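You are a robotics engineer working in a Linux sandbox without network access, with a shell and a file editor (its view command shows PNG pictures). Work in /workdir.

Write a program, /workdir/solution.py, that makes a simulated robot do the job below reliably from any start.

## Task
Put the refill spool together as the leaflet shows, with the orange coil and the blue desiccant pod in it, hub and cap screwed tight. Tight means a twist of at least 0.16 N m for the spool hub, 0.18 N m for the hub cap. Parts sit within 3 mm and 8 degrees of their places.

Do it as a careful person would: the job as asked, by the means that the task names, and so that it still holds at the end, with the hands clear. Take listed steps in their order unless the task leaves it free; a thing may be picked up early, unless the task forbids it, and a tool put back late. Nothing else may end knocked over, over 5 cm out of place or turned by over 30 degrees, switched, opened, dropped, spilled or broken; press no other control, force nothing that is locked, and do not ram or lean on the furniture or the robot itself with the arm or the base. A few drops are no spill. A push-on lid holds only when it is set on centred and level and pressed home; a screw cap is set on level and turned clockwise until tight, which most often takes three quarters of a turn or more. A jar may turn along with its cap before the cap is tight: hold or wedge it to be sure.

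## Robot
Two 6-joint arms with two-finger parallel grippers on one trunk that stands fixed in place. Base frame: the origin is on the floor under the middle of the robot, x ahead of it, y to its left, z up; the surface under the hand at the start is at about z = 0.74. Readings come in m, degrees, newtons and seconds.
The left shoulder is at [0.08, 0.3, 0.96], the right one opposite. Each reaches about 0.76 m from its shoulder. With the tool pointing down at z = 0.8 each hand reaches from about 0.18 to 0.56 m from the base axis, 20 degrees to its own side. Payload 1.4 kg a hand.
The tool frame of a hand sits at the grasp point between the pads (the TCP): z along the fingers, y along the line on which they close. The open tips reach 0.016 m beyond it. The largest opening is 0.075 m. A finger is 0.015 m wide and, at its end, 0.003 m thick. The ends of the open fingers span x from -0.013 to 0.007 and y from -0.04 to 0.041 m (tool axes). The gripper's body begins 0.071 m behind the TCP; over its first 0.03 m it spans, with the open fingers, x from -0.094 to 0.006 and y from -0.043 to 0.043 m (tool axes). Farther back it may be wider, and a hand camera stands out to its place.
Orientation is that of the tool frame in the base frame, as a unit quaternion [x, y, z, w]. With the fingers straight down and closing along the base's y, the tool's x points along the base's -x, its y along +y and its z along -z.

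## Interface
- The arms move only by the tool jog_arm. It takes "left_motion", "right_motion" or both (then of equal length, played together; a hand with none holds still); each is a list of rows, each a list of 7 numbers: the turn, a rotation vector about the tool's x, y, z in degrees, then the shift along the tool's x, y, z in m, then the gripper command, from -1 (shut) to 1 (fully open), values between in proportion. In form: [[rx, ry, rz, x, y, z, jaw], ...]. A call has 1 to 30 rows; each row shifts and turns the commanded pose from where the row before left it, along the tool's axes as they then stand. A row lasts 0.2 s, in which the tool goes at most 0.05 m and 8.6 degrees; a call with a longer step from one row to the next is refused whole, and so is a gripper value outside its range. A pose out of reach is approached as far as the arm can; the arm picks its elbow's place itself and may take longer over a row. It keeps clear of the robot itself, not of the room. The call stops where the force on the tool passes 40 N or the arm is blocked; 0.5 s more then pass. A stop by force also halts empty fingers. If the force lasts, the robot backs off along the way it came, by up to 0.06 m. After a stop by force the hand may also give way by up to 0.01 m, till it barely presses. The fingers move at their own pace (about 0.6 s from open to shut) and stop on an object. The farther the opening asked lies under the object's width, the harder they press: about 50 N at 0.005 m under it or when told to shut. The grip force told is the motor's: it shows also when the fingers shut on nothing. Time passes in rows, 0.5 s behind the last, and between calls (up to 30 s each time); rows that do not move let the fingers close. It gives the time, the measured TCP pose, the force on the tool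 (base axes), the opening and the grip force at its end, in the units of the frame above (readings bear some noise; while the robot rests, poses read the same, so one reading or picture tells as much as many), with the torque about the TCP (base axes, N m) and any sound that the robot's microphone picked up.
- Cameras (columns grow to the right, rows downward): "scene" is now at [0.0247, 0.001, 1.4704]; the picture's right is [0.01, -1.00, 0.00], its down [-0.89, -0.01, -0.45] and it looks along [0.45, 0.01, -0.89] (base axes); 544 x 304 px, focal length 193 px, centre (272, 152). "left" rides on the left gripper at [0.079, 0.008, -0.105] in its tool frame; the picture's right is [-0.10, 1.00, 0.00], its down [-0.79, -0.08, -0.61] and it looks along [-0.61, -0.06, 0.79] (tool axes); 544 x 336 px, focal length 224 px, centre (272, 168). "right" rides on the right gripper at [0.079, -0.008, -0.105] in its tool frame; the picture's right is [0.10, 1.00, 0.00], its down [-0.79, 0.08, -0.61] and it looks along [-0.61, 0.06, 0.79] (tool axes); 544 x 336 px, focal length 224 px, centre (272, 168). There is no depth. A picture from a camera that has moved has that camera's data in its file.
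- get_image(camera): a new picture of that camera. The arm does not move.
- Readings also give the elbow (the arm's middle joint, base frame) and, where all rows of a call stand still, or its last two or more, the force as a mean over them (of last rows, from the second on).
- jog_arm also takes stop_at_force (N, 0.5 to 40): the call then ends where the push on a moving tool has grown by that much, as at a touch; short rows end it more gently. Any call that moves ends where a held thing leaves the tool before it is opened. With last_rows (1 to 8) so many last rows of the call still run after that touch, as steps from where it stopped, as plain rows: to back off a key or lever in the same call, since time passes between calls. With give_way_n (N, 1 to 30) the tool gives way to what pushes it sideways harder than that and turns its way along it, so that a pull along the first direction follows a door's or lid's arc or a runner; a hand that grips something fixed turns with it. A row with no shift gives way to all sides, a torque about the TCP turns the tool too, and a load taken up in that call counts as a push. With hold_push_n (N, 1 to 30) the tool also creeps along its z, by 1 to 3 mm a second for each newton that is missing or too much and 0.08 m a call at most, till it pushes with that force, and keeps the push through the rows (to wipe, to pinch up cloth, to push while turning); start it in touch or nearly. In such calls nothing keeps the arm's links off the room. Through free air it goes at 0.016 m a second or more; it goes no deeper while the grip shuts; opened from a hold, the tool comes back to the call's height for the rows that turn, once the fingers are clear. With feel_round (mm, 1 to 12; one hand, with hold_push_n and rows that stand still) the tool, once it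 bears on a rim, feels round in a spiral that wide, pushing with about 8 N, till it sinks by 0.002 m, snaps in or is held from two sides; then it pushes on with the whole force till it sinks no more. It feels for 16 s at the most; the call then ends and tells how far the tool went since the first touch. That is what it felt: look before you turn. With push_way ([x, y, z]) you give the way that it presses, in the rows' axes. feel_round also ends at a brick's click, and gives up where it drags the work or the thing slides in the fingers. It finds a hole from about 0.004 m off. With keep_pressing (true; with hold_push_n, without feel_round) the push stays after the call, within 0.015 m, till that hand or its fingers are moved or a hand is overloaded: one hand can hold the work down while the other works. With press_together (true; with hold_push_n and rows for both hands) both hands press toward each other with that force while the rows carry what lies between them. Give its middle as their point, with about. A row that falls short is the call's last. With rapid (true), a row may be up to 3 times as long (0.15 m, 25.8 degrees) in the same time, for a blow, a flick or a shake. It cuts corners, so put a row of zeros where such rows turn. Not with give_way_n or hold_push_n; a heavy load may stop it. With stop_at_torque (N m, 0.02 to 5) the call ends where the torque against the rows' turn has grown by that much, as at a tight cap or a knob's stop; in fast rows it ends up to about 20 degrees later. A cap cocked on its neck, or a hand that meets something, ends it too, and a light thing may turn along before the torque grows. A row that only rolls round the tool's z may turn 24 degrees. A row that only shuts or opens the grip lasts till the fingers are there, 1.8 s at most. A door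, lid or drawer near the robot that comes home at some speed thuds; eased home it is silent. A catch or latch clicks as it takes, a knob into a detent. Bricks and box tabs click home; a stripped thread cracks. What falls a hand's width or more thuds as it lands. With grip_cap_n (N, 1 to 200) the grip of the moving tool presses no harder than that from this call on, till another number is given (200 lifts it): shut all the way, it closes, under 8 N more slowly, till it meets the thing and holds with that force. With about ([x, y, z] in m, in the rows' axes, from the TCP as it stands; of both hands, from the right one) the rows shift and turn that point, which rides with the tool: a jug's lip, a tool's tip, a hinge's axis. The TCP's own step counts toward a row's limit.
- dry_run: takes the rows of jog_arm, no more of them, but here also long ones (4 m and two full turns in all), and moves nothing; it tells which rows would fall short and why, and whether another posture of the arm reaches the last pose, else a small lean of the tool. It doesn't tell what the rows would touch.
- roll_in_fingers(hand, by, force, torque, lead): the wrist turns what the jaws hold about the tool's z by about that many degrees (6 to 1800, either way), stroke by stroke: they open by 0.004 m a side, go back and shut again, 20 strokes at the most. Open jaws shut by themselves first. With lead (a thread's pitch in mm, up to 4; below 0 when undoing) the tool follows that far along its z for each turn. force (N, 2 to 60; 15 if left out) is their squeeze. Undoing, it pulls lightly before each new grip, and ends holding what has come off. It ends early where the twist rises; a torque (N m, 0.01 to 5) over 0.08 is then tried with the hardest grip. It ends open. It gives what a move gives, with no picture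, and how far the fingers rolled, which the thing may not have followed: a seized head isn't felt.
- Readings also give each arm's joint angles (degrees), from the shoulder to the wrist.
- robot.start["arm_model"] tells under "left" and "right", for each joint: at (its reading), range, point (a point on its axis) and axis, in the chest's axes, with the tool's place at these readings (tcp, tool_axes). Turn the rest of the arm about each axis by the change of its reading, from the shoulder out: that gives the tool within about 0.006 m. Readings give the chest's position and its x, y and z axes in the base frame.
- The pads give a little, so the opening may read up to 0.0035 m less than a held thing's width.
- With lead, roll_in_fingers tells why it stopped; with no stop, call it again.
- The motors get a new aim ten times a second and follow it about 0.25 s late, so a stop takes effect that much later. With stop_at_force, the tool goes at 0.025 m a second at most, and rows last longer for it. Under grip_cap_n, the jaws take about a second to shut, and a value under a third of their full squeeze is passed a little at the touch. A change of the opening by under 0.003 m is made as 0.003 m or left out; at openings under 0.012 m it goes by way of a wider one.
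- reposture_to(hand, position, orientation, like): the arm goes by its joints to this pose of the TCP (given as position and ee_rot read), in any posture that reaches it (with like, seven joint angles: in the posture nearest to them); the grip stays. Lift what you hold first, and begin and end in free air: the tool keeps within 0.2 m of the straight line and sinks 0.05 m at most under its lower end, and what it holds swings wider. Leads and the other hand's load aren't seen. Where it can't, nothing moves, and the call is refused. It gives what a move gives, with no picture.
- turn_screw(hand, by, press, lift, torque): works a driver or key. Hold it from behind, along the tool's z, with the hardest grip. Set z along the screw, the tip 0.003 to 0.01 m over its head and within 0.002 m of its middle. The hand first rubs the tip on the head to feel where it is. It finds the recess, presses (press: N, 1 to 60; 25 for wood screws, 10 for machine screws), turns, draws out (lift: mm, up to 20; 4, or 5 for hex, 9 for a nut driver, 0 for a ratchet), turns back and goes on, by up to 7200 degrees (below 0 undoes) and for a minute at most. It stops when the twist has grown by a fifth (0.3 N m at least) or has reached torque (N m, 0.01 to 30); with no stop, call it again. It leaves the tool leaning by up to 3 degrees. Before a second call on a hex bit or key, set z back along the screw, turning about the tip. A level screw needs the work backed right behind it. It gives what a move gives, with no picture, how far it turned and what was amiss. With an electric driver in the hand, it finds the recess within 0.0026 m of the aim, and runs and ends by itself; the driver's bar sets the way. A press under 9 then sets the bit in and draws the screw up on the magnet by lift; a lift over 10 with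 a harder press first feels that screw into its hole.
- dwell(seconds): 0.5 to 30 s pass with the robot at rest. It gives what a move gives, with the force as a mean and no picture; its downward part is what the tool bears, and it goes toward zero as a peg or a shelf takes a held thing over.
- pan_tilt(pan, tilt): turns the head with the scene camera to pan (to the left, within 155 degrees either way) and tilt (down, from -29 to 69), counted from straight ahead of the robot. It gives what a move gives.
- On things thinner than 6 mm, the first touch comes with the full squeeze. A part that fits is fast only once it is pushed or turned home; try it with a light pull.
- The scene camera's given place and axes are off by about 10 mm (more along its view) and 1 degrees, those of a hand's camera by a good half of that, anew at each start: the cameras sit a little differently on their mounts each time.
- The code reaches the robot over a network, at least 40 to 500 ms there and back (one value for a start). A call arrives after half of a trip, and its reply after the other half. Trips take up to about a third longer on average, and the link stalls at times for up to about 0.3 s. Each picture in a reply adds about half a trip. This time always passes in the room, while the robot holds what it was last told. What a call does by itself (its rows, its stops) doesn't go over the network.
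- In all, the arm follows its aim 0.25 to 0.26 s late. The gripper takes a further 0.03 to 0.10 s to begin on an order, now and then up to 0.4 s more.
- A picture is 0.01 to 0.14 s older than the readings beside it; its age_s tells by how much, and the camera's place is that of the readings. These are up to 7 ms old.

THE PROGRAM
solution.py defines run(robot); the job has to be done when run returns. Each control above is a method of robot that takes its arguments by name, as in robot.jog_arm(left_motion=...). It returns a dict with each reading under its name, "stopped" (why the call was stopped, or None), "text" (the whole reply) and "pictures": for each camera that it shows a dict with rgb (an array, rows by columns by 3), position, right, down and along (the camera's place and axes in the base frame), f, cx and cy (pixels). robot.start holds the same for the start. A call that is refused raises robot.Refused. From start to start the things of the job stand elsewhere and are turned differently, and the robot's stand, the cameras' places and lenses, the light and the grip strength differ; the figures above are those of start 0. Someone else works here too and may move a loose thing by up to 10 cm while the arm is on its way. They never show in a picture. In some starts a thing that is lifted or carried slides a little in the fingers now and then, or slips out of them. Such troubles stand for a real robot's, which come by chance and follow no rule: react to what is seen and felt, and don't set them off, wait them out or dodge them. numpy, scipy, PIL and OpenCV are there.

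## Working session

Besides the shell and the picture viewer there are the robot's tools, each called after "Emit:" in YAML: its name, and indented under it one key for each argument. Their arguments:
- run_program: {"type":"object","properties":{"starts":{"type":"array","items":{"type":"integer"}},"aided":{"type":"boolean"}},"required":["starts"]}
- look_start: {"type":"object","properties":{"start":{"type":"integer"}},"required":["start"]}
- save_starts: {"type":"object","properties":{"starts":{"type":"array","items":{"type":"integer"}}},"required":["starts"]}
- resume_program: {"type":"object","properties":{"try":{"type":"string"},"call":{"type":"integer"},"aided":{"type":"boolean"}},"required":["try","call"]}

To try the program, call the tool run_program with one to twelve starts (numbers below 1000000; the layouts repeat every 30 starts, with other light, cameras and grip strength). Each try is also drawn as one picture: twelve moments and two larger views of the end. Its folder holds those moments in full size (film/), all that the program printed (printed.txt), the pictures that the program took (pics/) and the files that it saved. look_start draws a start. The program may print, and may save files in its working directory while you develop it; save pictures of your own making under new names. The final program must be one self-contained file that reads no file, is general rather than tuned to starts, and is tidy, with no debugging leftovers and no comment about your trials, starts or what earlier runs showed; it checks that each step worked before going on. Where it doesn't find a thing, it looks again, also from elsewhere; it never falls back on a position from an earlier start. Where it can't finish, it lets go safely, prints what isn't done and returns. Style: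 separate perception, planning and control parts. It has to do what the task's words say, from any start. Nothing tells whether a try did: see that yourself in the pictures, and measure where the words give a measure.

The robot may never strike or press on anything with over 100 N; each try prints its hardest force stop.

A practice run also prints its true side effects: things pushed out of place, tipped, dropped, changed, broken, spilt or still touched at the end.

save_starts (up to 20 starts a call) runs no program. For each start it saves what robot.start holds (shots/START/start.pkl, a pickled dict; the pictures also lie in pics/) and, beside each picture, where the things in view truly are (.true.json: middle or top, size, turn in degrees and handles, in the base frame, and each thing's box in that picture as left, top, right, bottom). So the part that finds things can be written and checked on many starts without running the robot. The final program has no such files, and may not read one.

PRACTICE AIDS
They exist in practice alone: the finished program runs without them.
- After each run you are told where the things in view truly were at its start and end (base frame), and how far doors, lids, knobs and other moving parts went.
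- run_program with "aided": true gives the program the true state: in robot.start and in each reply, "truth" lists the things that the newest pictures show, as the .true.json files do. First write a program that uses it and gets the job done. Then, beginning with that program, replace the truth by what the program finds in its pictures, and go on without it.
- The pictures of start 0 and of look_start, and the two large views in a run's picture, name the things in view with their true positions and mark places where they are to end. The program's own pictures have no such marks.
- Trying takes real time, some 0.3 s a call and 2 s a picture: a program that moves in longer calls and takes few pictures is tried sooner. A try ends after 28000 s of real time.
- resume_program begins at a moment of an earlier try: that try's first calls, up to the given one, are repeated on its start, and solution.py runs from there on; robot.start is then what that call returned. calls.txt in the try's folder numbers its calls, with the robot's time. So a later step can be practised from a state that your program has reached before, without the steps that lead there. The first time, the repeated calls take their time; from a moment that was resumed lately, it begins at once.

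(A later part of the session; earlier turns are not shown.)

```bash
cd /workdir && ls && wc -l src/* && cat mk.sh && cat src/a_head.py src/b_geom.py
```

```text
aims.py
aims2.py
aims3.py
aims4.py
d2.py
dev.py
devlog.py
exp1.py
exp10.py
exp11.py
exp12.py
exp13.py
exp14.py
exp15.py
exp16.py
exp2.py
exp3.py
exp4.py
exp5.py
exp6.py
exp7.py
exp8.py
exp9.py
full.py
kin.py
kin0.py
lg.py
lib0.py
mk.sh
mont.py
off.py
oor.py
pics
plot.py
runs
shots
solution.py
src
src_035
start0
sub.py
summ.py
t1.py
t10.py
t11.py
t12.py
t13.py
t14.py
t15.py
t16.py
t17.py
t18.py
t19.py
t2.py
t20.py
t21.py
t22.py
t23.py
t24.py
t25.py
t26.py
t27.py
t28.py
t29.py
t3.py
t4.py
t5.py
t6.py
t7.py
t8.py
t9.py
tmp
twists.py
vis0.py
   30 src/a_head.py
  195 src/b_geom.py
  568 src/c_see.py
  305 src/d_plan.py
  195 src/e_ctrl.py
  673 src/f_job.py
 1966 total
cat src/a_head.py src/b_geom.py src/c_see.py src/d_plan.py src/e_ctrl.py src/f_job.py devlog.py $1 > solution.py
"""Assemble the refill spool: base, coil, hub (screwed), pod, top flange, cap (screwed).

The file has five parts: geometry, perception, planning, control and the job itself.
Lengths are in metres, angles in radians, poses are 4 x 4 matrices in the base frame.
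"""
from collections import namedtuple
from contextlib import suppress
from functools import cached_property
from itertools import product

import cv2
import numpy as np
from scipy import ndimage
from scipy.spatial.transform import Rotation

DEG = np.pi / 180
UP = np.array([0.0, 0.0, 1.0])
TABLE = 0.74
SIDES = ("left", "right")
SIGN = {"left": 1, "right": -1}


class Trouble(Exception):
    """A step did not work out."""


class OutOfReach(Trouble):
    """No arm gets to a place."""


# ======================================================================================
# Geometry
# ======================================================================================

def unit(v):
    return v / np.linalg.norm(v, axis=-1, keepdims=True)


def wrap(angle):
    return (angle + np.pi) % (2 * np.pi) - np.pi


def turn(rotvec):
    return Rotation.from_rotvec(rotvec).as_matrix()


def turn_of(matrix):
    return Rotation.from_matrix(matrix).as_rotvec()


def about(axis, angle):
    """Rotation matrices about axis 0, 1 or 2 for an angle or an array of angles."""
    angle = np.asarray(angle, float)
    i, j = (axis + 1) % 3, (axis + 2) % 3
    matrix = np.zeros(angle.shape + (3, 3))
    matrix[..., axis, axis] = 1
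    matrix[..., i, i] = matrix[..., j, j] = np.cos(angle)
    matrix[..., j, i] = np.sin(angle)
    matrix[..., i, j] = -np.sin(angle)
    return matrix


def frame(rotation=np.eye(3), position=(0, 0, 0)):
    rotation, position = np.asarray(rotation, float), np.asarray(position, float)
    pose = np.zeros(np.broadcast_shapes(rotation.shape[:-2], position.shape[:-1]) + (4, 4))
    pose[..., :3, :3], pose[..., :3, 3], pose[..., 3, 3] = rotation, position, 1
    return pose


def small_frame(six):
    """The pose with shift six[:3] and rotation vector six[3:]."""
    return frame(turn(six[3:6]), six[:3])


def inverse(pose):
    return np.linalg.inv(pose)


def carry(pose, points):
    """Points given in a pose's own frame, seen from outside."""
    return points @ np.swapaxes(pose[..., :3, :3], -1, -2) + pose[..., None, :3, 3]


def shifted(pose, shift):
    return frame(pose[..., :3, :3], pose[..., :3, 3] + shift)


def raised(pose, height):
    return shifted(pose, height * UP)


def blend(a, b, share):
    rotation = a[:3, :3] @ turn(share * turn_of(a[:3, :3].T @ b[:3, :3]))
    return frame(rotation, a[:3, 3] + share * (b[:3, 3] - a[:3, 3]))


def apart(a, b):
    """Distance and angle between two poses."""
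    return np.linalg.norm(a[:3, 3] - b[:3, 3]), np.linalg.norm(turn_of(a[:3, :3].T @ b[:3, :3]))


def swing(start, end):
    """The least rotation that takes one unit vector to another."""
    normal = np.cross(start, end)
    sine = np.linalg.norm(normal)
    if sine < 1e-9:
        return np.eye(3) if start @ end > 0 else about(0, np.pi)
    return turn(normal / sine * np.arctan2(sine, start @ end))


def tool_axes(yaw, lean):
    """Fingers down, facing along yaw and leaning forward (away from the camera) by lean."""
    return about(2, yaw) @ about(1, np.pi - np.asarray(lean, float))


def body_room(tools):
    """How far the hand keeps from the robot's own crossbar and shoulders, at tool poses."""
    camera = np.mgrid[0.057:0.101:2j, -0.028:0.028:2j, -0.127:-0.085:2j].reshape(3, -1).T
    gripper = np.mgrid[-0.094:0.006:2j, -0.05:0.05:2j, -0.2:-0.071:3j].reshape(3, -1).T
    x, y, z = np.moveaxis(carry(tools, np.vstack([camera, gripper, (0, -0.04, 0.016), (0, 0.04, 0.016)])), -1, 0)
    crossbar = np.linalg.norm(np.maximum([x - 0.16, abs(y) - 0.46, z - 0.87], 0), axis=0) - 0.025
    shoulders = np.linalg.norm([x - 0.07, abs(y) - 0.3, np.maximum(z - 1, 0)], axis=0) - 0.075
    return np.minimum(crossbar, shoulders).min(axis=-1)


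class Kinematics:
    """Closed-form kinematics of one arm, with angles counted from its square posture."""

    SQUARE = np.array([0, 0, 90, 90, 90, 0]) * DEG

    def __init__(self, model, chest):
        joints = [i for i, axis in enumerate(model["axis"]) if np.linalg.norm(axis) > 0.5]
        pose, points = frame(position=chest), []
        for i, square in zip(joints, self.SQUARE):
            point = np.array(model["point"][i])
            points.append(carry(pose, point[None])[0])
            rotation = turn(unit(np.array(model["axis"][i])) * (square - model["at"][i] * DEG))
            pose = pose @ frame(rotation, point - rotation @ point)
        tcp = carry(pose, np.array([model["tcp"]]))[0]
        self.root = np.append(points[0][:2], points[1][2])
        wrist = np.array([points[5][0], points[5][1], points[4][2]])
        self.links = np.diff([self.root, points[1], points[2], points[3], wrist], axis=0) * [1, 0, 1]
        self.hand = tool_axes(0, 0).T @ (tcp - wrist) * [1, 0, 1]
        self.limits = np.array([model["range"][i] for i in joints]) * DEG - self.SQUARE[:, None]
        self.straight = np.arctan2(self.links[2, 2], self.links[2, 0]) - np.pi / 2
        self.limits[2, 0] = max(self.limits[2, 0], self.straight + 8 * DEG)

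    def _chain(self, q):
        """Points on the six axes, the axes' directions and the tool pose."""
        q = np.asarray(q, float)
        plane = about(2, q[..., 0])
        pitches = np.cumsum(q[..., 1:4], axis=-1)
        turns = [plane] + [plane @ about(1, pitches[..., i]) for i in range(3)]
        points = [self.root + 0 * q[..., :3]]
        for rotation, link in zip(turns, self.links):
            points.append(points[-1] + rotation @ link)
        wrist = turns[3] @ about(0, q[..., 4])
        rotation = wrist @ about(2, q[..., 5]) @ tool_axes(0, 0)
        axes = [plane[..., 2]] + [plane[..., 1]] * 3 + [wrist[..., 0], wrist[..., 2]]
        return points + points[-1:], axes, frame(rotation, points[-1] + rotation @ self.hand)

    def forward(self, q):
        return self._chain(q)[2]

    def joint_torques(self, q, point, force, torque=np.zeros(3)):
        """What each joint has to give for a force at a point, and a torque."""
        points, axes, _ = self._chain(q)
        return np.array([a @ (np.cross(point - p, force) + torque) for p, a in zip(points, axes)])

    def backward(self, pose):
        """Joint angles for poses (elbow up); the elbow is all but straight where they are too far."""
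        rotation = pose[..., :3, :3]
        wrist = pose[..., :3, 3] - rotation @ self.hand - self.root
        heading = np.arctan2(wrist[..., 1], wrist[..., 0])
        local = about(2, -heading) @ rotation @ tool_axes(0, 0).T
        pitch = np.arctan2(local[..., 0, 2], local[..., 2, 2])
        tilt = -np.arcsin(np.clip(local[..., 1, 2], -1, 1))
        roll = np.arctan2(local[..., 1, 0], local[..., 1, 1])
        drop = about(1, pitch) @ self.links[3]
        out = np.hypot(wrist[..., 0], wrist[..., 1]) - self.links[0, 0] - drop[..., 0]
        up = wrist[..., 2] - drop[..., 2]
        upper, fore = np.linalg.norm(self.links[1:3], axis=1)
        cosine = (out ** 2 + up ** 2 - upper ** 2 - fore ** 2) / (2 * upper * fore)
        bend = np.arccos(np.clip(cosine, -1, np.cos(11 * DEG)))
        shoulder = np.arctan2(out, up) - np.arctan2(fore * np.sin(bend), upper + fore * np.cos(bend))
        elbow = bend + self.straight
        return np.stack([heading, shoulder, elbow, pitch - shoulder - elbow, tilt, roll], axis=-1)

    def margin(self, q):
        """How far joint angles stay from their limits and from the stretched elbow."""
        to_limits = np.minimum(q - self.limits[:, 0], self.limits[:, 1] - q).min(axis=-1)
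        return np.minimum(to_limits, 0.5 * (q[..., 2] - self.straight - 12 * DEG))


class ArmModel:
    """Kinematics plus the errors of the readings: joint zeros, a misplaced root and hand."""

    SPREAD = np.concatenate([np.array([0.7, 1.2, 1.2, 3, 3, 3]) * DEG,
                             [0.012, 0.008, 0.008, 0.5 * DEG, 1.0 * DEG, 0.5 * DEG],
                             [0.001, 0.001, 0.003, 0.4 * DEG, 0.4 * DEG, 0.4 * DEG]])

    def __init__(self, kinematics, errors=np.zeros(18)):
        self.kinematics, self.errors = kinematics, errors
        root = frame(position=kinematics.root)
        self._root = root @ small_frame(errors[6:12]) @ inverse(root)
        self._hand = small_frame(errors[12:18])

    def forward(self, q):
        return self._root @ self.kinematics.forward(q + self.errors[:6]) @ self._hand

    def backward(self, pose):
        return self.kinematics.backward(inverse(self._root) @ pose @ inverse(self._hand)) - self.errors[:6]

    def margin(self, pose):
        """Room in the joints, or to the body at 0.4 degrees a millimetre; below zero a pose is out of reach."""
        q = self.backward(pose)
        return np.min([self.kinematics.margin(q), self.kinematics.margin(q + self.errors[:6]),
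                       400 * DEG * body_room(self.kinematics.forward(q))], axis=0)

    def heading(self, point):
        """The direction in which the arm points to get to a place."""
        way = np.asarray(point)[..., :2] - self.kinematics.root[:2]
        return np.arctan2(way[..., 1], way[..., 0])
```

```bash
cd /workdir && cat src/f_job.py | head -420
```

```text
# ======================================================================================
# The job
# ======================================================================================

WIDE = ("base", "coil", "flange")
SCREWED = ("hub", "cap")
WEIGHTS = {"base": 0.4, "coil": 2.0, "hub": 0.3, "pod": 0.2, "flange": 0.4, "cap": 0.1}
SEATS = {"base": 0.0, "coil": 0.0037, "hub": 0.008, "pod": 0.017, "flange": 0.038, "cap": 0.050}

# How a part gets past a rim of the stack: that rim's height, the radius of the part's own edge,
# whether this edge goes into the rim (1) or round it (-1), and how low the hand takes the part.
Fit = namedtuple("Fit", "rim radius sense rest")
FITS = {"hub": Fit(0.038, 0.0203, 1, 0.012), "pod": Fit(0.062, 0.014, 1, 0.025),
        "flange": Fit(0.062, 0.0208, -1, 0.038), "cap": Fit(0.062, 0.0205, -1, 0.054)}
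HOOK_TILT = 15 * DEG
LIGHT_PRESS, MIDDLE_PRESS, FIRM_PRESS = 13.0, 19.0, 27.0
USUAL_TWIST = 0.08
LEAST_TURN = 560 * DEG  # the threads are two turns long; one that is tight much sooner is crossed


def spun_like(pose, hold, like):
    """The tool pose for a hold on a part at this pose, spun about its axis to be most like another."""
    local = inverse(pose) @ like @ hold
    spin = np.arctan2(local[1, 0] - local[0, 1], local[0, 0] + local[1, 1])
    return pose @ frame(about(2, spin)) @ inverse(hold)


class Workshop:
    """The robot at its table: it gets about, and keeps track of where the parts are."""

    def __init__(self, robot):
        self.link = Link(robot)
        self.arms = {side: Arm(self.link, side) for side in SIDES}
        self.poses, self.chart, self.head_error = {}, None, np.zeros(3)
        self.stack, self.unsure, self.given_up = [], {"hub"}, []
        self.rise = 0.0  # how much higher than it is the stack last seemed to a hand

    @property
    def planner(self):
        return Planner({side: arm.model for side, arm in self.arms.items()}, self.chart, self.poses, self.given_up)

    # ---- getting about

    def go(self, arm, goal):
        self.park(side for side in SIDES if side != arm.side)
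        self.travel(arm, goal)

    def travel(self, arm, goal):
        self.link.resync(arm.side)
        held = (arm.held, arm.hold) if arm.held else None
        way = self.planner.way(arm.side, arm.pose(), goal, arm.gap(), held)
        arm.follow(way[:-1] + [blend(way[-2], goal, 0.6), goal])

    def park(self, sides=SIDES):
        for side in sides:
            arm = self.arms[side]
            if apart(arm.pose(), parked(side))[0] > 0.05:
                if self.chart:
                    self.travel(arm, parked(side))
                else:
                    arm.slide(parked(side), 0.03)

    def view_from(self, point, distance, slant=25 * DEG, across=np.zeros(3)):
        """Take an empty hand to where its camera shows a point well."""
        side, tool = self.planner.close_view(point, distance, slant, across)
        self.arms[side].opening = Arm.FULL_GAP
        self.go(self.arms[side], tool)
        return self.arms[side]

    # ---- the first look round

    def head_view(self, picture):
        return View(picture, shifted(given_pose(picture), self.head_error))

    def prepare(self):
        """Map the table and calibrate the arms and their cameras on the wide parts."""
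        self.park()
        places = {}
        for pan, tilt in ((0, 56), (0, 50), (10, 60), (-10, 60)):
            self.link.call("pan_tilt", pan=pan, tilt=tilt)
            picture = self.link.picture("scene")
            places.update(survey(self.head_view(picture), SHAPES, (Chart.X < 0.85) & (abs(Chart.Y) < 0.58)))
            if len(places) == len(SHAPES):
                break
        if sum(name in places for name in WIDE) < 2:
            raise Trouble("the parts are not on the table")
        self.poses.update({name: standing(place) for name, place in places.items()})
        self.chart = Chart(self.head_view(picture), self.poses)
        spots = self.calibrate_arms()
        error = np.median([spots[name] - places[name] for name in spots], axis=0)
        self.head_error[:2] += error
        self.poses.update({name: standing(spots.get(name, place + error)) for name, place in places.items()})
        self.chart = Chart(self.head_view(picture), self.poses)

    def calibrate_arms(self):
        names = [name for name in WIDE if name in self.poses]
        pictures = []
        for side, arm in self.arms.items():
            own = []
            for tool in self.planner.calibration_views(side, names):
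                self.go(arm, tool)
                own.append(arm.snapshot())
            arm.mount = fit_mount([picture for picture, _ in own], arm.gap(), arm.given_mount)
            pictures += [(arm, *shot) for shot in own]
        places = {name: self.poses[name][:2, 3] for name in names}
        for rough in (True, False):
            shots = []
            for (arm, picture, q), name in product(pictures, names):
                view = arm.view_of(picture, q)
                others = {**self.poses, **{other: standing(place) for other, place in places.items()}}
                if rough:
                    sighting = search(view, name, Chart.around(places[name], 0.085), {}, 0.025, 4 * DEG)
                else:
                    spread = spread_on_table(others[name], 0.003, 0.003, DEG)
                    sighting = trace(view, name, others[name], spread, others, (5, 3, 2, 2))
                if is_clear(sighting, count=60):
                    shots.append((arm.side, q, arm.mount, sighting))
            models, places, misses = calibrate(self.planner.models, shots, places)
            note("calibrated", [sum(s[0] == side for s in shots) for side in SIDES], np.percentile(misses, [50, 90, 100]).round(1))
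            for side, model in models.items():
                self.arms[side].model = model
        return places

    def take_stock(self, lost=None):
        """Follow up with the head camera on loose parts that have been moved a little, or on a lost one."""
        self.park()
        view, field = self.head_view(self.link.picture("scene")), self.chart.field
        if self.stack:
            field = field & ~Chart.around(self.poses["base"][:2, 3], 0.05)
        loose = [name for name in SHAPES if name not in self.stack]
        for name, place in survey(view, loose, field).items():
            was = middle_of(name, self.poses[name])[:2] if name in self.poses else None
            if was is None or ((name == lost or np.linalg.norm(place - was) < 0.14)
                               and all(np.linalg.norm(spot - was) > 0.03 for spot, _ in blobs(view, name, field))):
                note("stock", name, place, tr(name))
                self.poses[name] = standing(place)
                self.unsure |= {name} & set(ROLLERS)

    # ---- loose parts

    def surroundings(self, arm, view):
        """The poses of all parts at the moment of a view, the one in the hand included."""
        held = {arm.held: view.pose @ inverse(arm.mount) @ arm.hold} if arm.held else {}
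        return {**self.poses, **held}

    def sight(self, arm, view, name):
        """See a part about where it is thought to be."""
        guess = self.poses[name]
        loose = (0.004, 3 * DEG) if name not in self.stack and is_propped(name, guess) else (0.0015, 0.3 * DEG)
        sighting = trace(view, name, guess, spread_on_table(guess, 0.004, *loose), self.surroundings(arm, view))
        note("sight", name, sighting, guess)
        return sighting if is_clear(sighting, 0.62) else None

    def spot(self, arm, name):
        """Look for a loose part from where the hand is, and note its pose if it shows."""
        view = arm.look()
        sighting = name in self.poses and name not in self.unsure and self.sight(arm, view, name)
        if not sighting:
            field = self.chart.field
            if self.stack and SHAPES[name].colour == BLACK:
                field = field & ~Chart.around(self.poses["base"][:2, 3], 0.03 * (len(self.stack) == 1))
            sighting = search_all(view, name, field, self.surroundings(arm, view))
            note("sight", name, sighting, self.poses.get(name, np.eye(4)))
            if not is_clear(sighting):
                return None
            if name == "hub" or (name == "pod" and tilt_of(sighting.pose) > 45 * DEG):
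                self.unsure.add(name)
        self.poses[name] = sighting.pose
        return view

    def find(self, name):
        """Find a loose part: where it was, where the head camera sees it, or anywhere on the table."""
        def shows_at(point, distance):
            """A part that shows far from the point looked at counts only if it shows from near, too."""
            with suppress(OutOfReach):
                for _ in range(2):
                    if not self.spot(self.view_from(point, distance), name):
                        break
                    point, aimed = middle_of(name, self.poses[name]), point
                    if np.linalg.norm(point - aimed) < 0.12:
                        return True
            return False

        if name in self.poses and shows_at(middle_of(name, self.poses[name]), 0.2):
            return
        self.take_stock(name)
        points = [middle_of(other, self.poses[other]) for other in (name, "base") if other in self.poses]
        points += [np.array([x, y, TABLE]) for y in (0, 0.2, 0.4, -0.2, -0.4) for x in (0.35, 0.55)]
        if not any(shows_at(point, 0.16) for point in points):
            raise Trouble(f"the {name} is not to be found")

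    def locate(self, arm, name):
        """Look at a loose part anew and tell whether it still lies about as it did."""
        was = self.poses[name]
        if not self.spot(arm, name):
            self.find(name)
            return False
        shift = np.linalg.norm(middle_of(name, self.poses[name]) - middle_of(name, was))
        return shift < 0.008 and was[:3, 2] @ self.poses[name][:3, 2] > np.cos(12 * DEG) and name not in self.unsure

    def examine(self, name):
        """Make out how the hub or the pod lies and which of its ends is which."""
        self.find(name)
        for distance in (0.09, 0.075, 0.11):
            pose = self.poses[name]
            if name == "pod" and tilt_of(pose) < 45 * DEG:
                return self.unsure.discard(name)
            slant = 65 * DEG if abs(pose[2, 2]) > 0.7 else 15 * DEG
            view = self.spot(self.view_from(middle_of(name, pose), distance, slant, pose[:3, 2] * [1, 1, 0]), name)
            ways = [self.poses[name], reversed_part(name, self.poses[name])]
            marks = [view and top_mark(view, name, way) for way in ways]
            note("marks", marks)
            if all(marks) and max(marks) > (2.5 if name == "hub" else 1) * min(marks):
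                self.poses[name] = ways[np.argmax(marks)]
                return self.unsure.discard(name)
        raise Trouble(f"the ends of the {name} can't be told apart")

    def check_hold(self, arm):
        """Measure how the part sits in the fingers; it may have slid."""
        view = arm.look()
        if not arm.is_holding():
            raise Trouble(f"the {arm.held} has slipped from the fingers")
        others = self.surroundings(arm, view)
        near, far = (trace(view, arm.held, others[arm.held], scale * np.array([0.002, 0.0007, 0.001, DEG, 2 * DEG]),
                           others, reaches) for scale, reaches in ((1, NEAR), (4, FAR)))
        sighting = far if is_clear(far, max(0.7, 0.1 + near.support if near else 0)) else near
        note("hold", arm.held, sighting, others[arm.held], "FAR" * (sighting is far))
        if is_clear(sighting, 0.6):
            arm.hold = arm.mount @ inverse(view.pose) @ sighting.pose
        return view

    # ---- the stack

    def seat(self, name):
        """Where a part belongs: on the axis of those that are fixed or fit closely."""
        fitting = ("base", "coil", "hub", "flange") if "hub" in self.stack else ("base",)
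        parts = [other for other in self.stack if other in fitting and other in self.poses]
        return standing(np.mean([self.poses[other][:2, 3] for other in parts], axis=0), TABLE + SEATS[name])

    def stack_top(self):
        return max(SEATS[name] + SHAPES[name].height for name in self.stack)

    def see_stack(self, arm, view, doubted=None):
        """Note where the stack stands if it is about where it was; tells if it is.

        A doubted part may hide some of the others, but does not count as a sign of the stack.
        """
        sightings = [self.sight(arm, view, name) for name in self.stack if name not in (arm.held, doubted, "pod")]
        shifts = {s.name: (s.pose - self.poses[s.name])[:3, 3] for s in sightings if s}
        if not set(shifts) & set(WIDE):
            return False
        self.rise = next((shifts[name][2] - 0.001 for name in ("flange", "coil") if name in shifts), 0.0)
        for name in set(self.stack) - {arm.held}:
            shift = shifts.get(name, np.mean(list(shifts.values()), axis=0))
            self.poses[name] = shifted(self.poses[name], shift * [1, 1, 0])
        return True

    def move_stack(self, place):
        self.poses.update({name: standing(place, TABLE + SEATS[name]) for name in self.stack if name in self.poses})

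    def seek_stack(self, arm, view, doubted=None):
        """Note where the stack stands, even if it has been moved; tells if it shows."""
        if self.see_stack(arm, view, doubted):
            return True
        was, field = dict(self.poses), self.chart.field & Chart.around(self.poses["base"][:2, 3], 0.14)
        if "flange" in self.poses and "flange" not in self.stack:
            field &= ~Chart.around(self.poses["flange"][:2, 3], 0.04)
        for top in [name for name in reversed(self.stack) if name in WIDE][:1 + (doubted in WIDE)]:
            for place, _ in blobs(view, top, field, TABLE + SEATS[top]):
                self.move_stack(place)
                sighting = trace(view, top, self.poses[top], spread_on_table(self.poses[top]),
                                 self.surroundings(arm, view), FAR)
                note("sight", top, sighting, was[top], "SOUGHT")
                if is_clear(sighting, 0.5):
                    self.move_stack(sighting.pose[:2, 3])
                    if self.see_stack(arm, view, doubted):
                        return True
        self.poses.update(was)
        return False

    def sits_well(self, view, name):
        """Whether a part shows in its seat; a screwed one may be anywhere on its thread."""
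        seat, others = self.seat(name), {other: self.poses[other] for other in self.stack if other != name}
        if name == "pod":
            note("overlap", overlap(view, name, seat, others))
            return overlap(view, name, seat, others) > 0.5
        sighting = trace(view, name, seat, (0.002, 0.002, 0.003, 2 * DEG, 2 * DEG), others)
        note("sight", name, sighting, seat, "SEAT")
        if not is_clear(sighting, 0.6, 20):
            return False
        top = (sighting.pose - seat)[:3] @ (0, 0, SHAPES[name].height, 1)
        aside, above = (0.005, 0.008) if name in SCREWED else (0.002 if name == "coil" else 0.003, 0.0035)
        return np.hypot(*top[:2]) < aside and -0.004 < top[2] < above and tilt_of(sighting.pose) < 5 * DEG

    def inspect(self, name):
        """Whether the stack's top part sits well, as an empty hand sees it from the side."""
        for distance, slant in ((0.12, 40 * DEG), (0.18, 55 * DEG), (0.24, 25 * DEG)):
            arm = self.view_from(self.poses["base"][:3, 3] + 0.03 * UP, distance, slant)
            view = arm.look()
            if self.seek_stack(arm, view, name) and self.sits_well(view, name):
                return True
        return False


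class Handling(Workshop):
    """Taking parts and putting them down."""

    def grip(self, arm, name, hold, like):
        """Lower the open fingers round a part and close them on it."""
        tool = spun_like(self.poses[name], hold, like)
        arm.slide(tool, 0.005)
        error = arm.settle(tool, within=0.001, tries=4)
        if np.linalg.norm(error) > 0.007:
            raise Trouble(f"the fingers do not get round the {name}")
        arm.shut(grip_for(name, hold).force)
        note("grip", name, error * 1000, arm.gap(), self.link.readings[arm.side + "_finger_force"])
        if not arm.spans(grip_for(name, hold)):
            raise Trouble(f"the fingers did not close on the {name}")
        arm.held, arm.hold = name, inverse(arm.pose()) @ spun_like(self.poses.pop(name), hold, arm.pose()) @ hold

    def pick(self, name, plan):
        """Take a loose part, unless it turns out to lie otherwise than planned for."""
        arm, grip = self.arms[plan.side], grip_for(name, plan.hold)
        arm.opening = arm.FULL_GAP
        self.go(arm, backed_off(plan.pick))
        if not self.locate(arm, name):
            return False
        above = grip.depth + 0.012 if self.poses[name][2, 2] > 0.7 else 0.04
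        arm.opening = grip.opening
        arm.slide(raised(spun_like(self.poses[name], plan.hold, plan.pick), above), learn=True)
        if not self.locate(arm, name):
            return False
        self.grip(arm, name, plan.hold, plan.pick)
        arm.weight = WEIGHTS[name]
        arm.slide(raised(arm.pose(), 0.03))
        self.check_hold(arm)
        return True

    def release(self, arm, rise=0.05):
        name, arm.weight = arm.held, 0.0
        arm.bear_down(*(8, 0) * (name in SCREWED and name in self.stack), 0)
        self.poses[name], arm.held = arm.part_pose(), None
        arm.set_opening(grip_for(name, arm.hold).opening)
        if rise:
            arm.slide(raised(arm.pose(), rise))

    def set_down(self, arm, target, like, clear=0.003, within=0.002):
        """Lower the held part onto what is right below it, and let go."""
        name, tool = arm.held, spun_like(target, arm.hold, like)
        for _ in range(3):
            arm.slide(raised(tool, clear + 0.001), 0.005)
            error = arm.settle(raised(tool, clear), arm.hold[:3, 3], within, int(0.005 / within))
            arm.slide(raised(tool, -0.002), 0.003)
            note("down", name, error * 1000, (arm.part_pose() - target)[:3, 3] * 1000)
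            if np.linalg.norm((arm.part_pose() - target)[:2, 3]) < 4 * within:
                break
        self.release(arm)
        self.poses[name] = target

    def within_reach(self, arm, target, like):
        """The tool pose that sets the held part at a target: as planned, or another if the part has slid."""
        tool = spun_like(target, arm.hold, like)
        if min(arm.model.margin(tool), arm.model.margin(raised(tool, 0.04))) > 0:
            return tool
        (strain,), (tool,) = self.planner.tool_for(arm.side, arm.held, arm.hold, target[None], self.stack)
        if np.isinf(strain):
            raise OutOfReach(f"the hand can't take the {arm.held} to its place")
        return tool

    def put_on_table(self, arm, target, like):
        like = self.within_reach(arm, target, like)
        self.go(arm, raised(like, 0.03))
        self.check_hold(arm)
        self.set_down(arm, target, like)

    def fetch(self, name, targets, penalties=0, sides=SIDES, leans=TOP_LEANS):
        """Take a part so that it can be set at one of the targets; if need be, shift it first."""
        for _ in range(12):
            if name not in self.poses:
                self.find(name)
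            if name in self.unsure:
                self.examine(name)
            pose = self.poses[name]
            direct = tilt_of(pose) < 45 * DEG and self.planner.transfer(name, pose, targets, penalties, sides, self.stack, leans)
            plan = direct or self.planner.approach(name, targets[np.argmin(penalties)], sides, self.stack, leans)
            if not plan:
                raise Trouble(f"no hand can take the {name}")
            arm = self.arms[plan.side]
            note("plan", name, plan.side, bool(direct), plan.cost, (arm.model.backward(plan.pick) / DEG).round(), (arm.model.backward(plan.place) / DEG).round())
            if self.pick(name, plan):
                self.given_up.clear()
                if direct:
                    return arm, plan
                self.put_on_table(arm, plan.target, plan.place)
            elif np.linalg.norm(middle_of(name, self.poses[name]) - middle_of(name, pose)) < 0.02:
                self.given_up.append(plan)
        raise Trouble(f"the {name} could not be taken")

    def free_hands(self):
        """Put down what the hands hold and lift them clear."""
        self.link.call("dwell", seconds=1)
        for arm in self.arms.values():
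            name = arm.held
            if name in self.stack:
                self.release(arm)
            elif arm.is_holding():
                arm.slide(raised(arm.pose(), 0.05))
                self.put_on_table(arm, *self.planner.resting_place(arm.side, name, arm.hold, arm.pose()[:2, 3]))
            elif name or arm.pose()[2, 3] < TABLE + 0.12:
                if name:
                    self.poses[name], arm.held, arm.weight = standing(arm.part_pose()[:2, 3]), None, 0.0
                    self.unsure |= {name} & set(ROLLERS)
                elif arm.opening == 0:
                    arm.set_opening(min(arm.gap() + 0.02, arm.FULL_GAP))
                arm.slide(raised(arm.pose(), 0.05))


class Assembly(Handling):
    """The steps of the leaflet."""
```

```bash
cd /workdir && sed -n 420,680p src/f_job.py
```

```text
    def __init__(self, robot):
        super().__init__(robot)
        self.done, self.idle_twists = [], {side: [USUAL_TWIST] * 3 for side in SIDES}
        self.turned = 0.0  # how far the newest part has been screwed in

    # ---- putting parts together

    def lay_base(self):
        """Leave the base where it lies if the arms can work there, else move it."""
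        if "base" not in self.poses:
            self.find("base")
        targets, costs = self.planner.building_spots()
        note("spots", costs[0], costs.min(), targets[costs.argmin()][:2, 3])
        if np.isinf(costs.min()):
            raise Trouble("there is no room to put the spool together")
        if costs[0] > costs.min() + 1 or is_propped("base", self.poses["base"]):
            arm, plan = self.fetch("base", targets[np.isfinite(costs)], 2 * costs[np.isfinite(costs)])
            self.put_on_table(arm, plan.target, plan.place)
            self.locate(arm, "base")
        self.stack.append("base")

    def hover(self, arm, like, height):
        """Bring the held part over the stack and measure both from there; gives the tool pose for its seat."""
        for _ in range(3):
            like, place = self.within_reach(arm, self.seat(arm.held), like), self.poses["base"][:2, 3]
            above = spun_like(standing(place, TABLE + height), arm.hold, like)
            if arm.held == "flange":
                self.go(arm, self.planner.beside(arm.side, above))
            else:
                self.go(arm, above)
            if not self.seek_stack(arm, self.check_hold(arm)):
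                break
            if np.linalg.norm(self.poses["base"][:2, 3] - place) < 0.008:
                if arm.held == "flange":
                    self.go(arm, above)
                    self.check_hold(arm)
                return self.within_reach(arm, self.seat(arm.held), like)
        raise Trouble("the spool is not where it was")

    def lay_coil(self):
        arm, plan = self.fetch("coil", self.seat("coil")[None])
        like = self.hover(arm, plan.place, 0.04)
        self.set_down(arm, self.seat("coil"), like, 0.0075, 0.0007)
        return arm

    def hook(self, arm, pose, side):
        """Dip the low edge of the tilted part past a rim, draw it against the rim and set the part upright."""
        fit = FITS[arm.held]
        across = side * unit((pose @ inverse(arm.hold))[:3, 1] * [1, 1, 0])
        edge, dip = pose[:3, 3] + fit.radius * across, 0.6 * fit.radius * np.sin(HOOK_TILT)

        def tool(tilt, drawn, depth):
            place = edge + fit.sense * drawn * across - depth * UP
            return frame(turn(np.cross(UP, across) * tilt * HOOK_TILT), place) @ shifted(pose, -edge) @ inverse(arm.hold)

        point = carry(inverse(tool(0, 0, 0)), edge[None])[0]
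        arm.slide(tool(1, -0.006, -0.007), 0.004)
        e1 = arm.settle(tool(1, -0.006, -0.002), point, 0.001)
        if np.linalg.norm(e1) > 0.007:
            return False
        arm.slide(tool(1, -0.006, dip), 0.002)
        e2 = arm.settle(tool(1, -0.006, dip), point, 0.0015, 2)
        arm.slide(tool(1, 0.005, dip), 0.0015)
        arm.follow([tool(1 - share, 0.005 - 0.002 * share, dip + 0.005 * share) for share in np.linspace(0, 1, 20)])
        arm.slide(tool(0, 0, 0.012), 0.002)
        note("hook", arm.held, side, e1 * 1000, e2 * 1000, "depth", (pose - arm.part_pose())[:3, 3] * 1000)
        return pose[2, 3] - arm.part_pose()[2, 3] > 0.004

    def insert(self, name):
        """Fetch a part and lower it into the stack or onto it; the hand keeps hold of it."""
        reach = {"sides": self.screwing_sides(), "leans": SCREW_LEANS} if name in SCREWED else {}
        arm, plan = self.fetch(name, self.seat(name)[None], **reach)
        fit, height = FITS[name], self.stack_top() + 0.018
        for side, ahead in ((1, 0), (-1, 0), (1, 0.0015), (-1, -0.0015)):
            like = self.hover(arm, plan.place, height)
            middle = (self.poses["coil"] if name == "hub" else self.seat(name))[:2, 3]
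            rim = standing(middle + ahead * like[:2, 0], TABLE + fit.rim + self.rise)
            if self.hook(arm, spun_like(rim, arm.hold, like) @ arm.hold, side):
                rest = raised(self.seat(name), fit.rest - 0.003 - SEATS[name] + self.rise)
                arm.slide(spun_like(rest, arm.hold, like), 0.003)
                note("in", name, (arm.part_pose()[2, 3] - TABLE) * 1000)
                arm.weight = self.turned = 0.0
                return arm
            arm.slide(raised(arm.pose(), TABLE + height - arm.part_pose()[2, 3]), 0.004)
        raise Trouble(f"the {name} does not go in")

    # ---- screwing

    def screwing_sides(self):
        strains = {side: self.planner.screwing_strain(side, self.poses["base"][:2, 3]) for side in SIDES}
        return [side for side in sorted(SIDES, key=strains.get) if strains[side] <= max(4, min(strains.values()))]

    def take_anew(self, arm, name, undoing=False):
        """Grip a screwed part with the hand swung back as far as it goes; tells the turn now possible."""
        hold, swinging = hold_for(name, SCREW_LEANS[1]), arm.held is not None
        if swinging:
            self.release(arm, 0)
            self.link.resync(arm.side)
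            self.move_stack(self.poses[name][:2, 3])
        self.poses[name] = raised(self.seat(name), 0.002 + self.rise)
        first, angle = self.planner.stroke(arm.side, name, self.poses[name], hold, self.stack)
        if undoing:
            first = self.poses[name] @ frame(about(2, -angle)) @ inverse(self.poses[name]) @ first
        if swinging:
            back = arm.model.backward(first)[5] - arm.joints()[5]
            now = spun_like(self.poses[name], hold, arm.pose()) @ hold
            arm.follow(now @ frame(about(2, np.linspace(0, back, 25)[1:])) @ inverse(hold))
        else:
            arm.opening = GRIPS[name].opening
            self.go(arm, raised(first, 0.035))
        place = self.poses["base"][:2, 3]
        if not self.seek_stack(arm, arm.look()) or np.linalg.norm(self.poses["base"][:2, 3] - place) > 0.012:
            raise Trouble("the spool is not where it was")
        self.poses[name] = raised(self.seat(name), 0.002 + self.rise)
        self.grip(arm, name, hold, first)
        return angle

    def screw(self, name):
        """Turn a part clockwise until the twist shows that it is tight."""
        arm = next((arm for arm in self.arms.values() if arm.held == name), None)
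        if arm:
            first, angle = self.planner.stroke(arm.side, name, self.seat(name), arm.hold, self.stack)
            angle += arm.joints()[5] - arm.model.backward(first)[5]
        else:
            arm = self.arms[self.screwing_sides()[0]]
            angle = self.take_anew(arm, name)
        idle, snug = self.idle_twists[arm.side], False
        for _ in range(14):
            if not snug:
                snug, angle = self.run_down(arm, angle, idle)
            if snug and angle > 45 * DEG:
                if self.tighten(arm, angle, np.median(idle)):
                    if self.turned > LEAST_TURN:
                        return arm
                    self.unscrew(arm, name)
                snug = False
            angle = self.take_anew(arm, name)
        raise Trouble(f"the {name} does not get tight")

    def run_down(self, arm, angle, idle):
        """Turn under a light push until the thread resists; tells if it did and the turn left."""
        arm.bear_down(7, LIGHT_PRESS, LIGHT_PRESS)
        path = arm.orbit(arm.part_pose()[:3, 3], -np.arange(5 * DEG, angle + 0.01, 5 * DEG))
        for done in range(0, len(path), 5):
            arm.follow(path[done:done + 5], LIGHT_PRESS)
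            self.turned += len(path[done:done + 5]) * 5 * DEG
            twist = arm.twist(LIGHT_PRESS)
            note("run", round(arm.joints()[5] / DEG), twist, (arm.part_pose()[2, 3] - TABLE) * 1000, tr(arm.held, "base"))
            if twist < 2.5 * USUAL_TWIST:
                idle.append(twist)
            if twist > np.median(idle) + 0.09:
                return True, angle - (done + 5) * 5 * DEG
        return False, 0.0

    def tighten(self, arm, angle, idle):
        """Push so hard that the table holds the base, and turn on in small steps; tells if the twist stays high."""
        arm.bear_down(*np.array([0.5, 0.7, 0.9, 1, 1]) * FIRM_PRESS)
        twists = []
        for pose in arm.orbit(arm.part_pose()[:3, 3], -np.arange(4 * DEG, min(angle, 70 * DEG), 4 * DEG)):
            arm.follow([pose], FIRM_PRESS)
            self.turned += 4 * DEG
            twists.append(arm.twist(FIRM_PRESS) - idle)
            note("tight", twists[-1], tr(arm.held, "base"), "turned", round(self.turned / DEG))
            if twists[-1] > 0.4 or sum(twist > (0.24 if self.turned > LEAST_TURN else 0.14) for twist in twists) >= 3:
                return True
        return False

    def unscrew(self, arm, name):
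        """Turn a part back until it is well out of its thread."""
        left = self.turned + 90 * DEG
        for _ in range(6):
            angle = min(self.take_anew(arm, name, undoing=True), left)
            arm.bear_down(7, 14, MIDDLE_PRESS, MIDDLE_PRESS)
            arm.follow(arm.orbit(arm.part_pose()[:3, 3], np.linspace(0, angle, 40)[1:]), MIDDLE_PRESS)
            left -= angle
            self.turned = max(0, self.turned - angle)
            note("undo", round(angle / DEG), tr(arm.held, "base"))
            if left < 20 * DEG:
                break

    # ---- the steps and their checks

    def add(self, name):
        """Do the leaflet's step for a part, and check it."""
        if name == "base":
            return self.lay_base()
        arm = None
        if name not in self.stack:
            self.take_stock()
            arm = self.lay_coil() if name == "coil" else self.insert(name)
            self.stack.append(name)
        if name in SCREWED:
            arm = self.screw(name)
        if arm and arm.held:
            self.release(arm)
        self.poses[name] = self.seat(name)
        view = arm and arm.look()
        if not (view and self.see_stack(arm, view, name) and self.sits_well(view, name)) and not self.inspect(name):
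            raise Trouble(f"the {name} does not sit in its place")

    def recover(self, name):
        """After a mishap, empty the hands and find out where the part has got to."""
        self.withdraw()
        self.stack = list(self.done)
        last = self.poses.pop(name, None)
        if self.stack and (last is None or np.linalg.norm((last - self.poses["base"])[:2, 3]) < 0.05):
            self.poses[name] = self.seat(name)
            self.stack.append(name)
            if self.inspect(name):
                return self.unsure.discard(name)
            del self.stack[-1], self.poses[name]
        if last is not None:
            self.poses[name] = last
        self.find(name)

    def build(self):
        """Go through the steps in their order; each gets several tries."""
        persist(self.prepare, self.free_hands, 3)
        for name in SEATS:
            persist(lambda: self.add(name), lambda: self.recover(name), 7)
            self.done.append(name)
            dump(self, name); note("DONE", name, tr(*SHAPES))

    def withdraw(self):
        """Let go of everything and take the hands clear."""
        self.free_hands()
        self.park()


def persist(step, remedy, tries):
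    """Do a step; if it goes wrong, apply the remedy and try again."""
    for tried in range(1, tries + 1):
        try:
            if tried > 1:
                remedy()
            return step()
        except Trouble as trouble:
            note("TROUBLE", trouble)
            if tried == tries:
                raise


def run(robot):
    assembly = Assembly(robot)
    try:
        assembly.build()
        print("The spool is put together, with hub and cap screwed tight.")
    except Trouble as trouble:
        print(f"Not fitted: {', '.join(name for name in SEATS if name not in assembly.done)}; {trouble}.")
    try:
        persist(assembly.withdraw, lambda: None, 3)
    except Trouble as trouble:
        print(f"The hands are not clear: {trouble}.")
```

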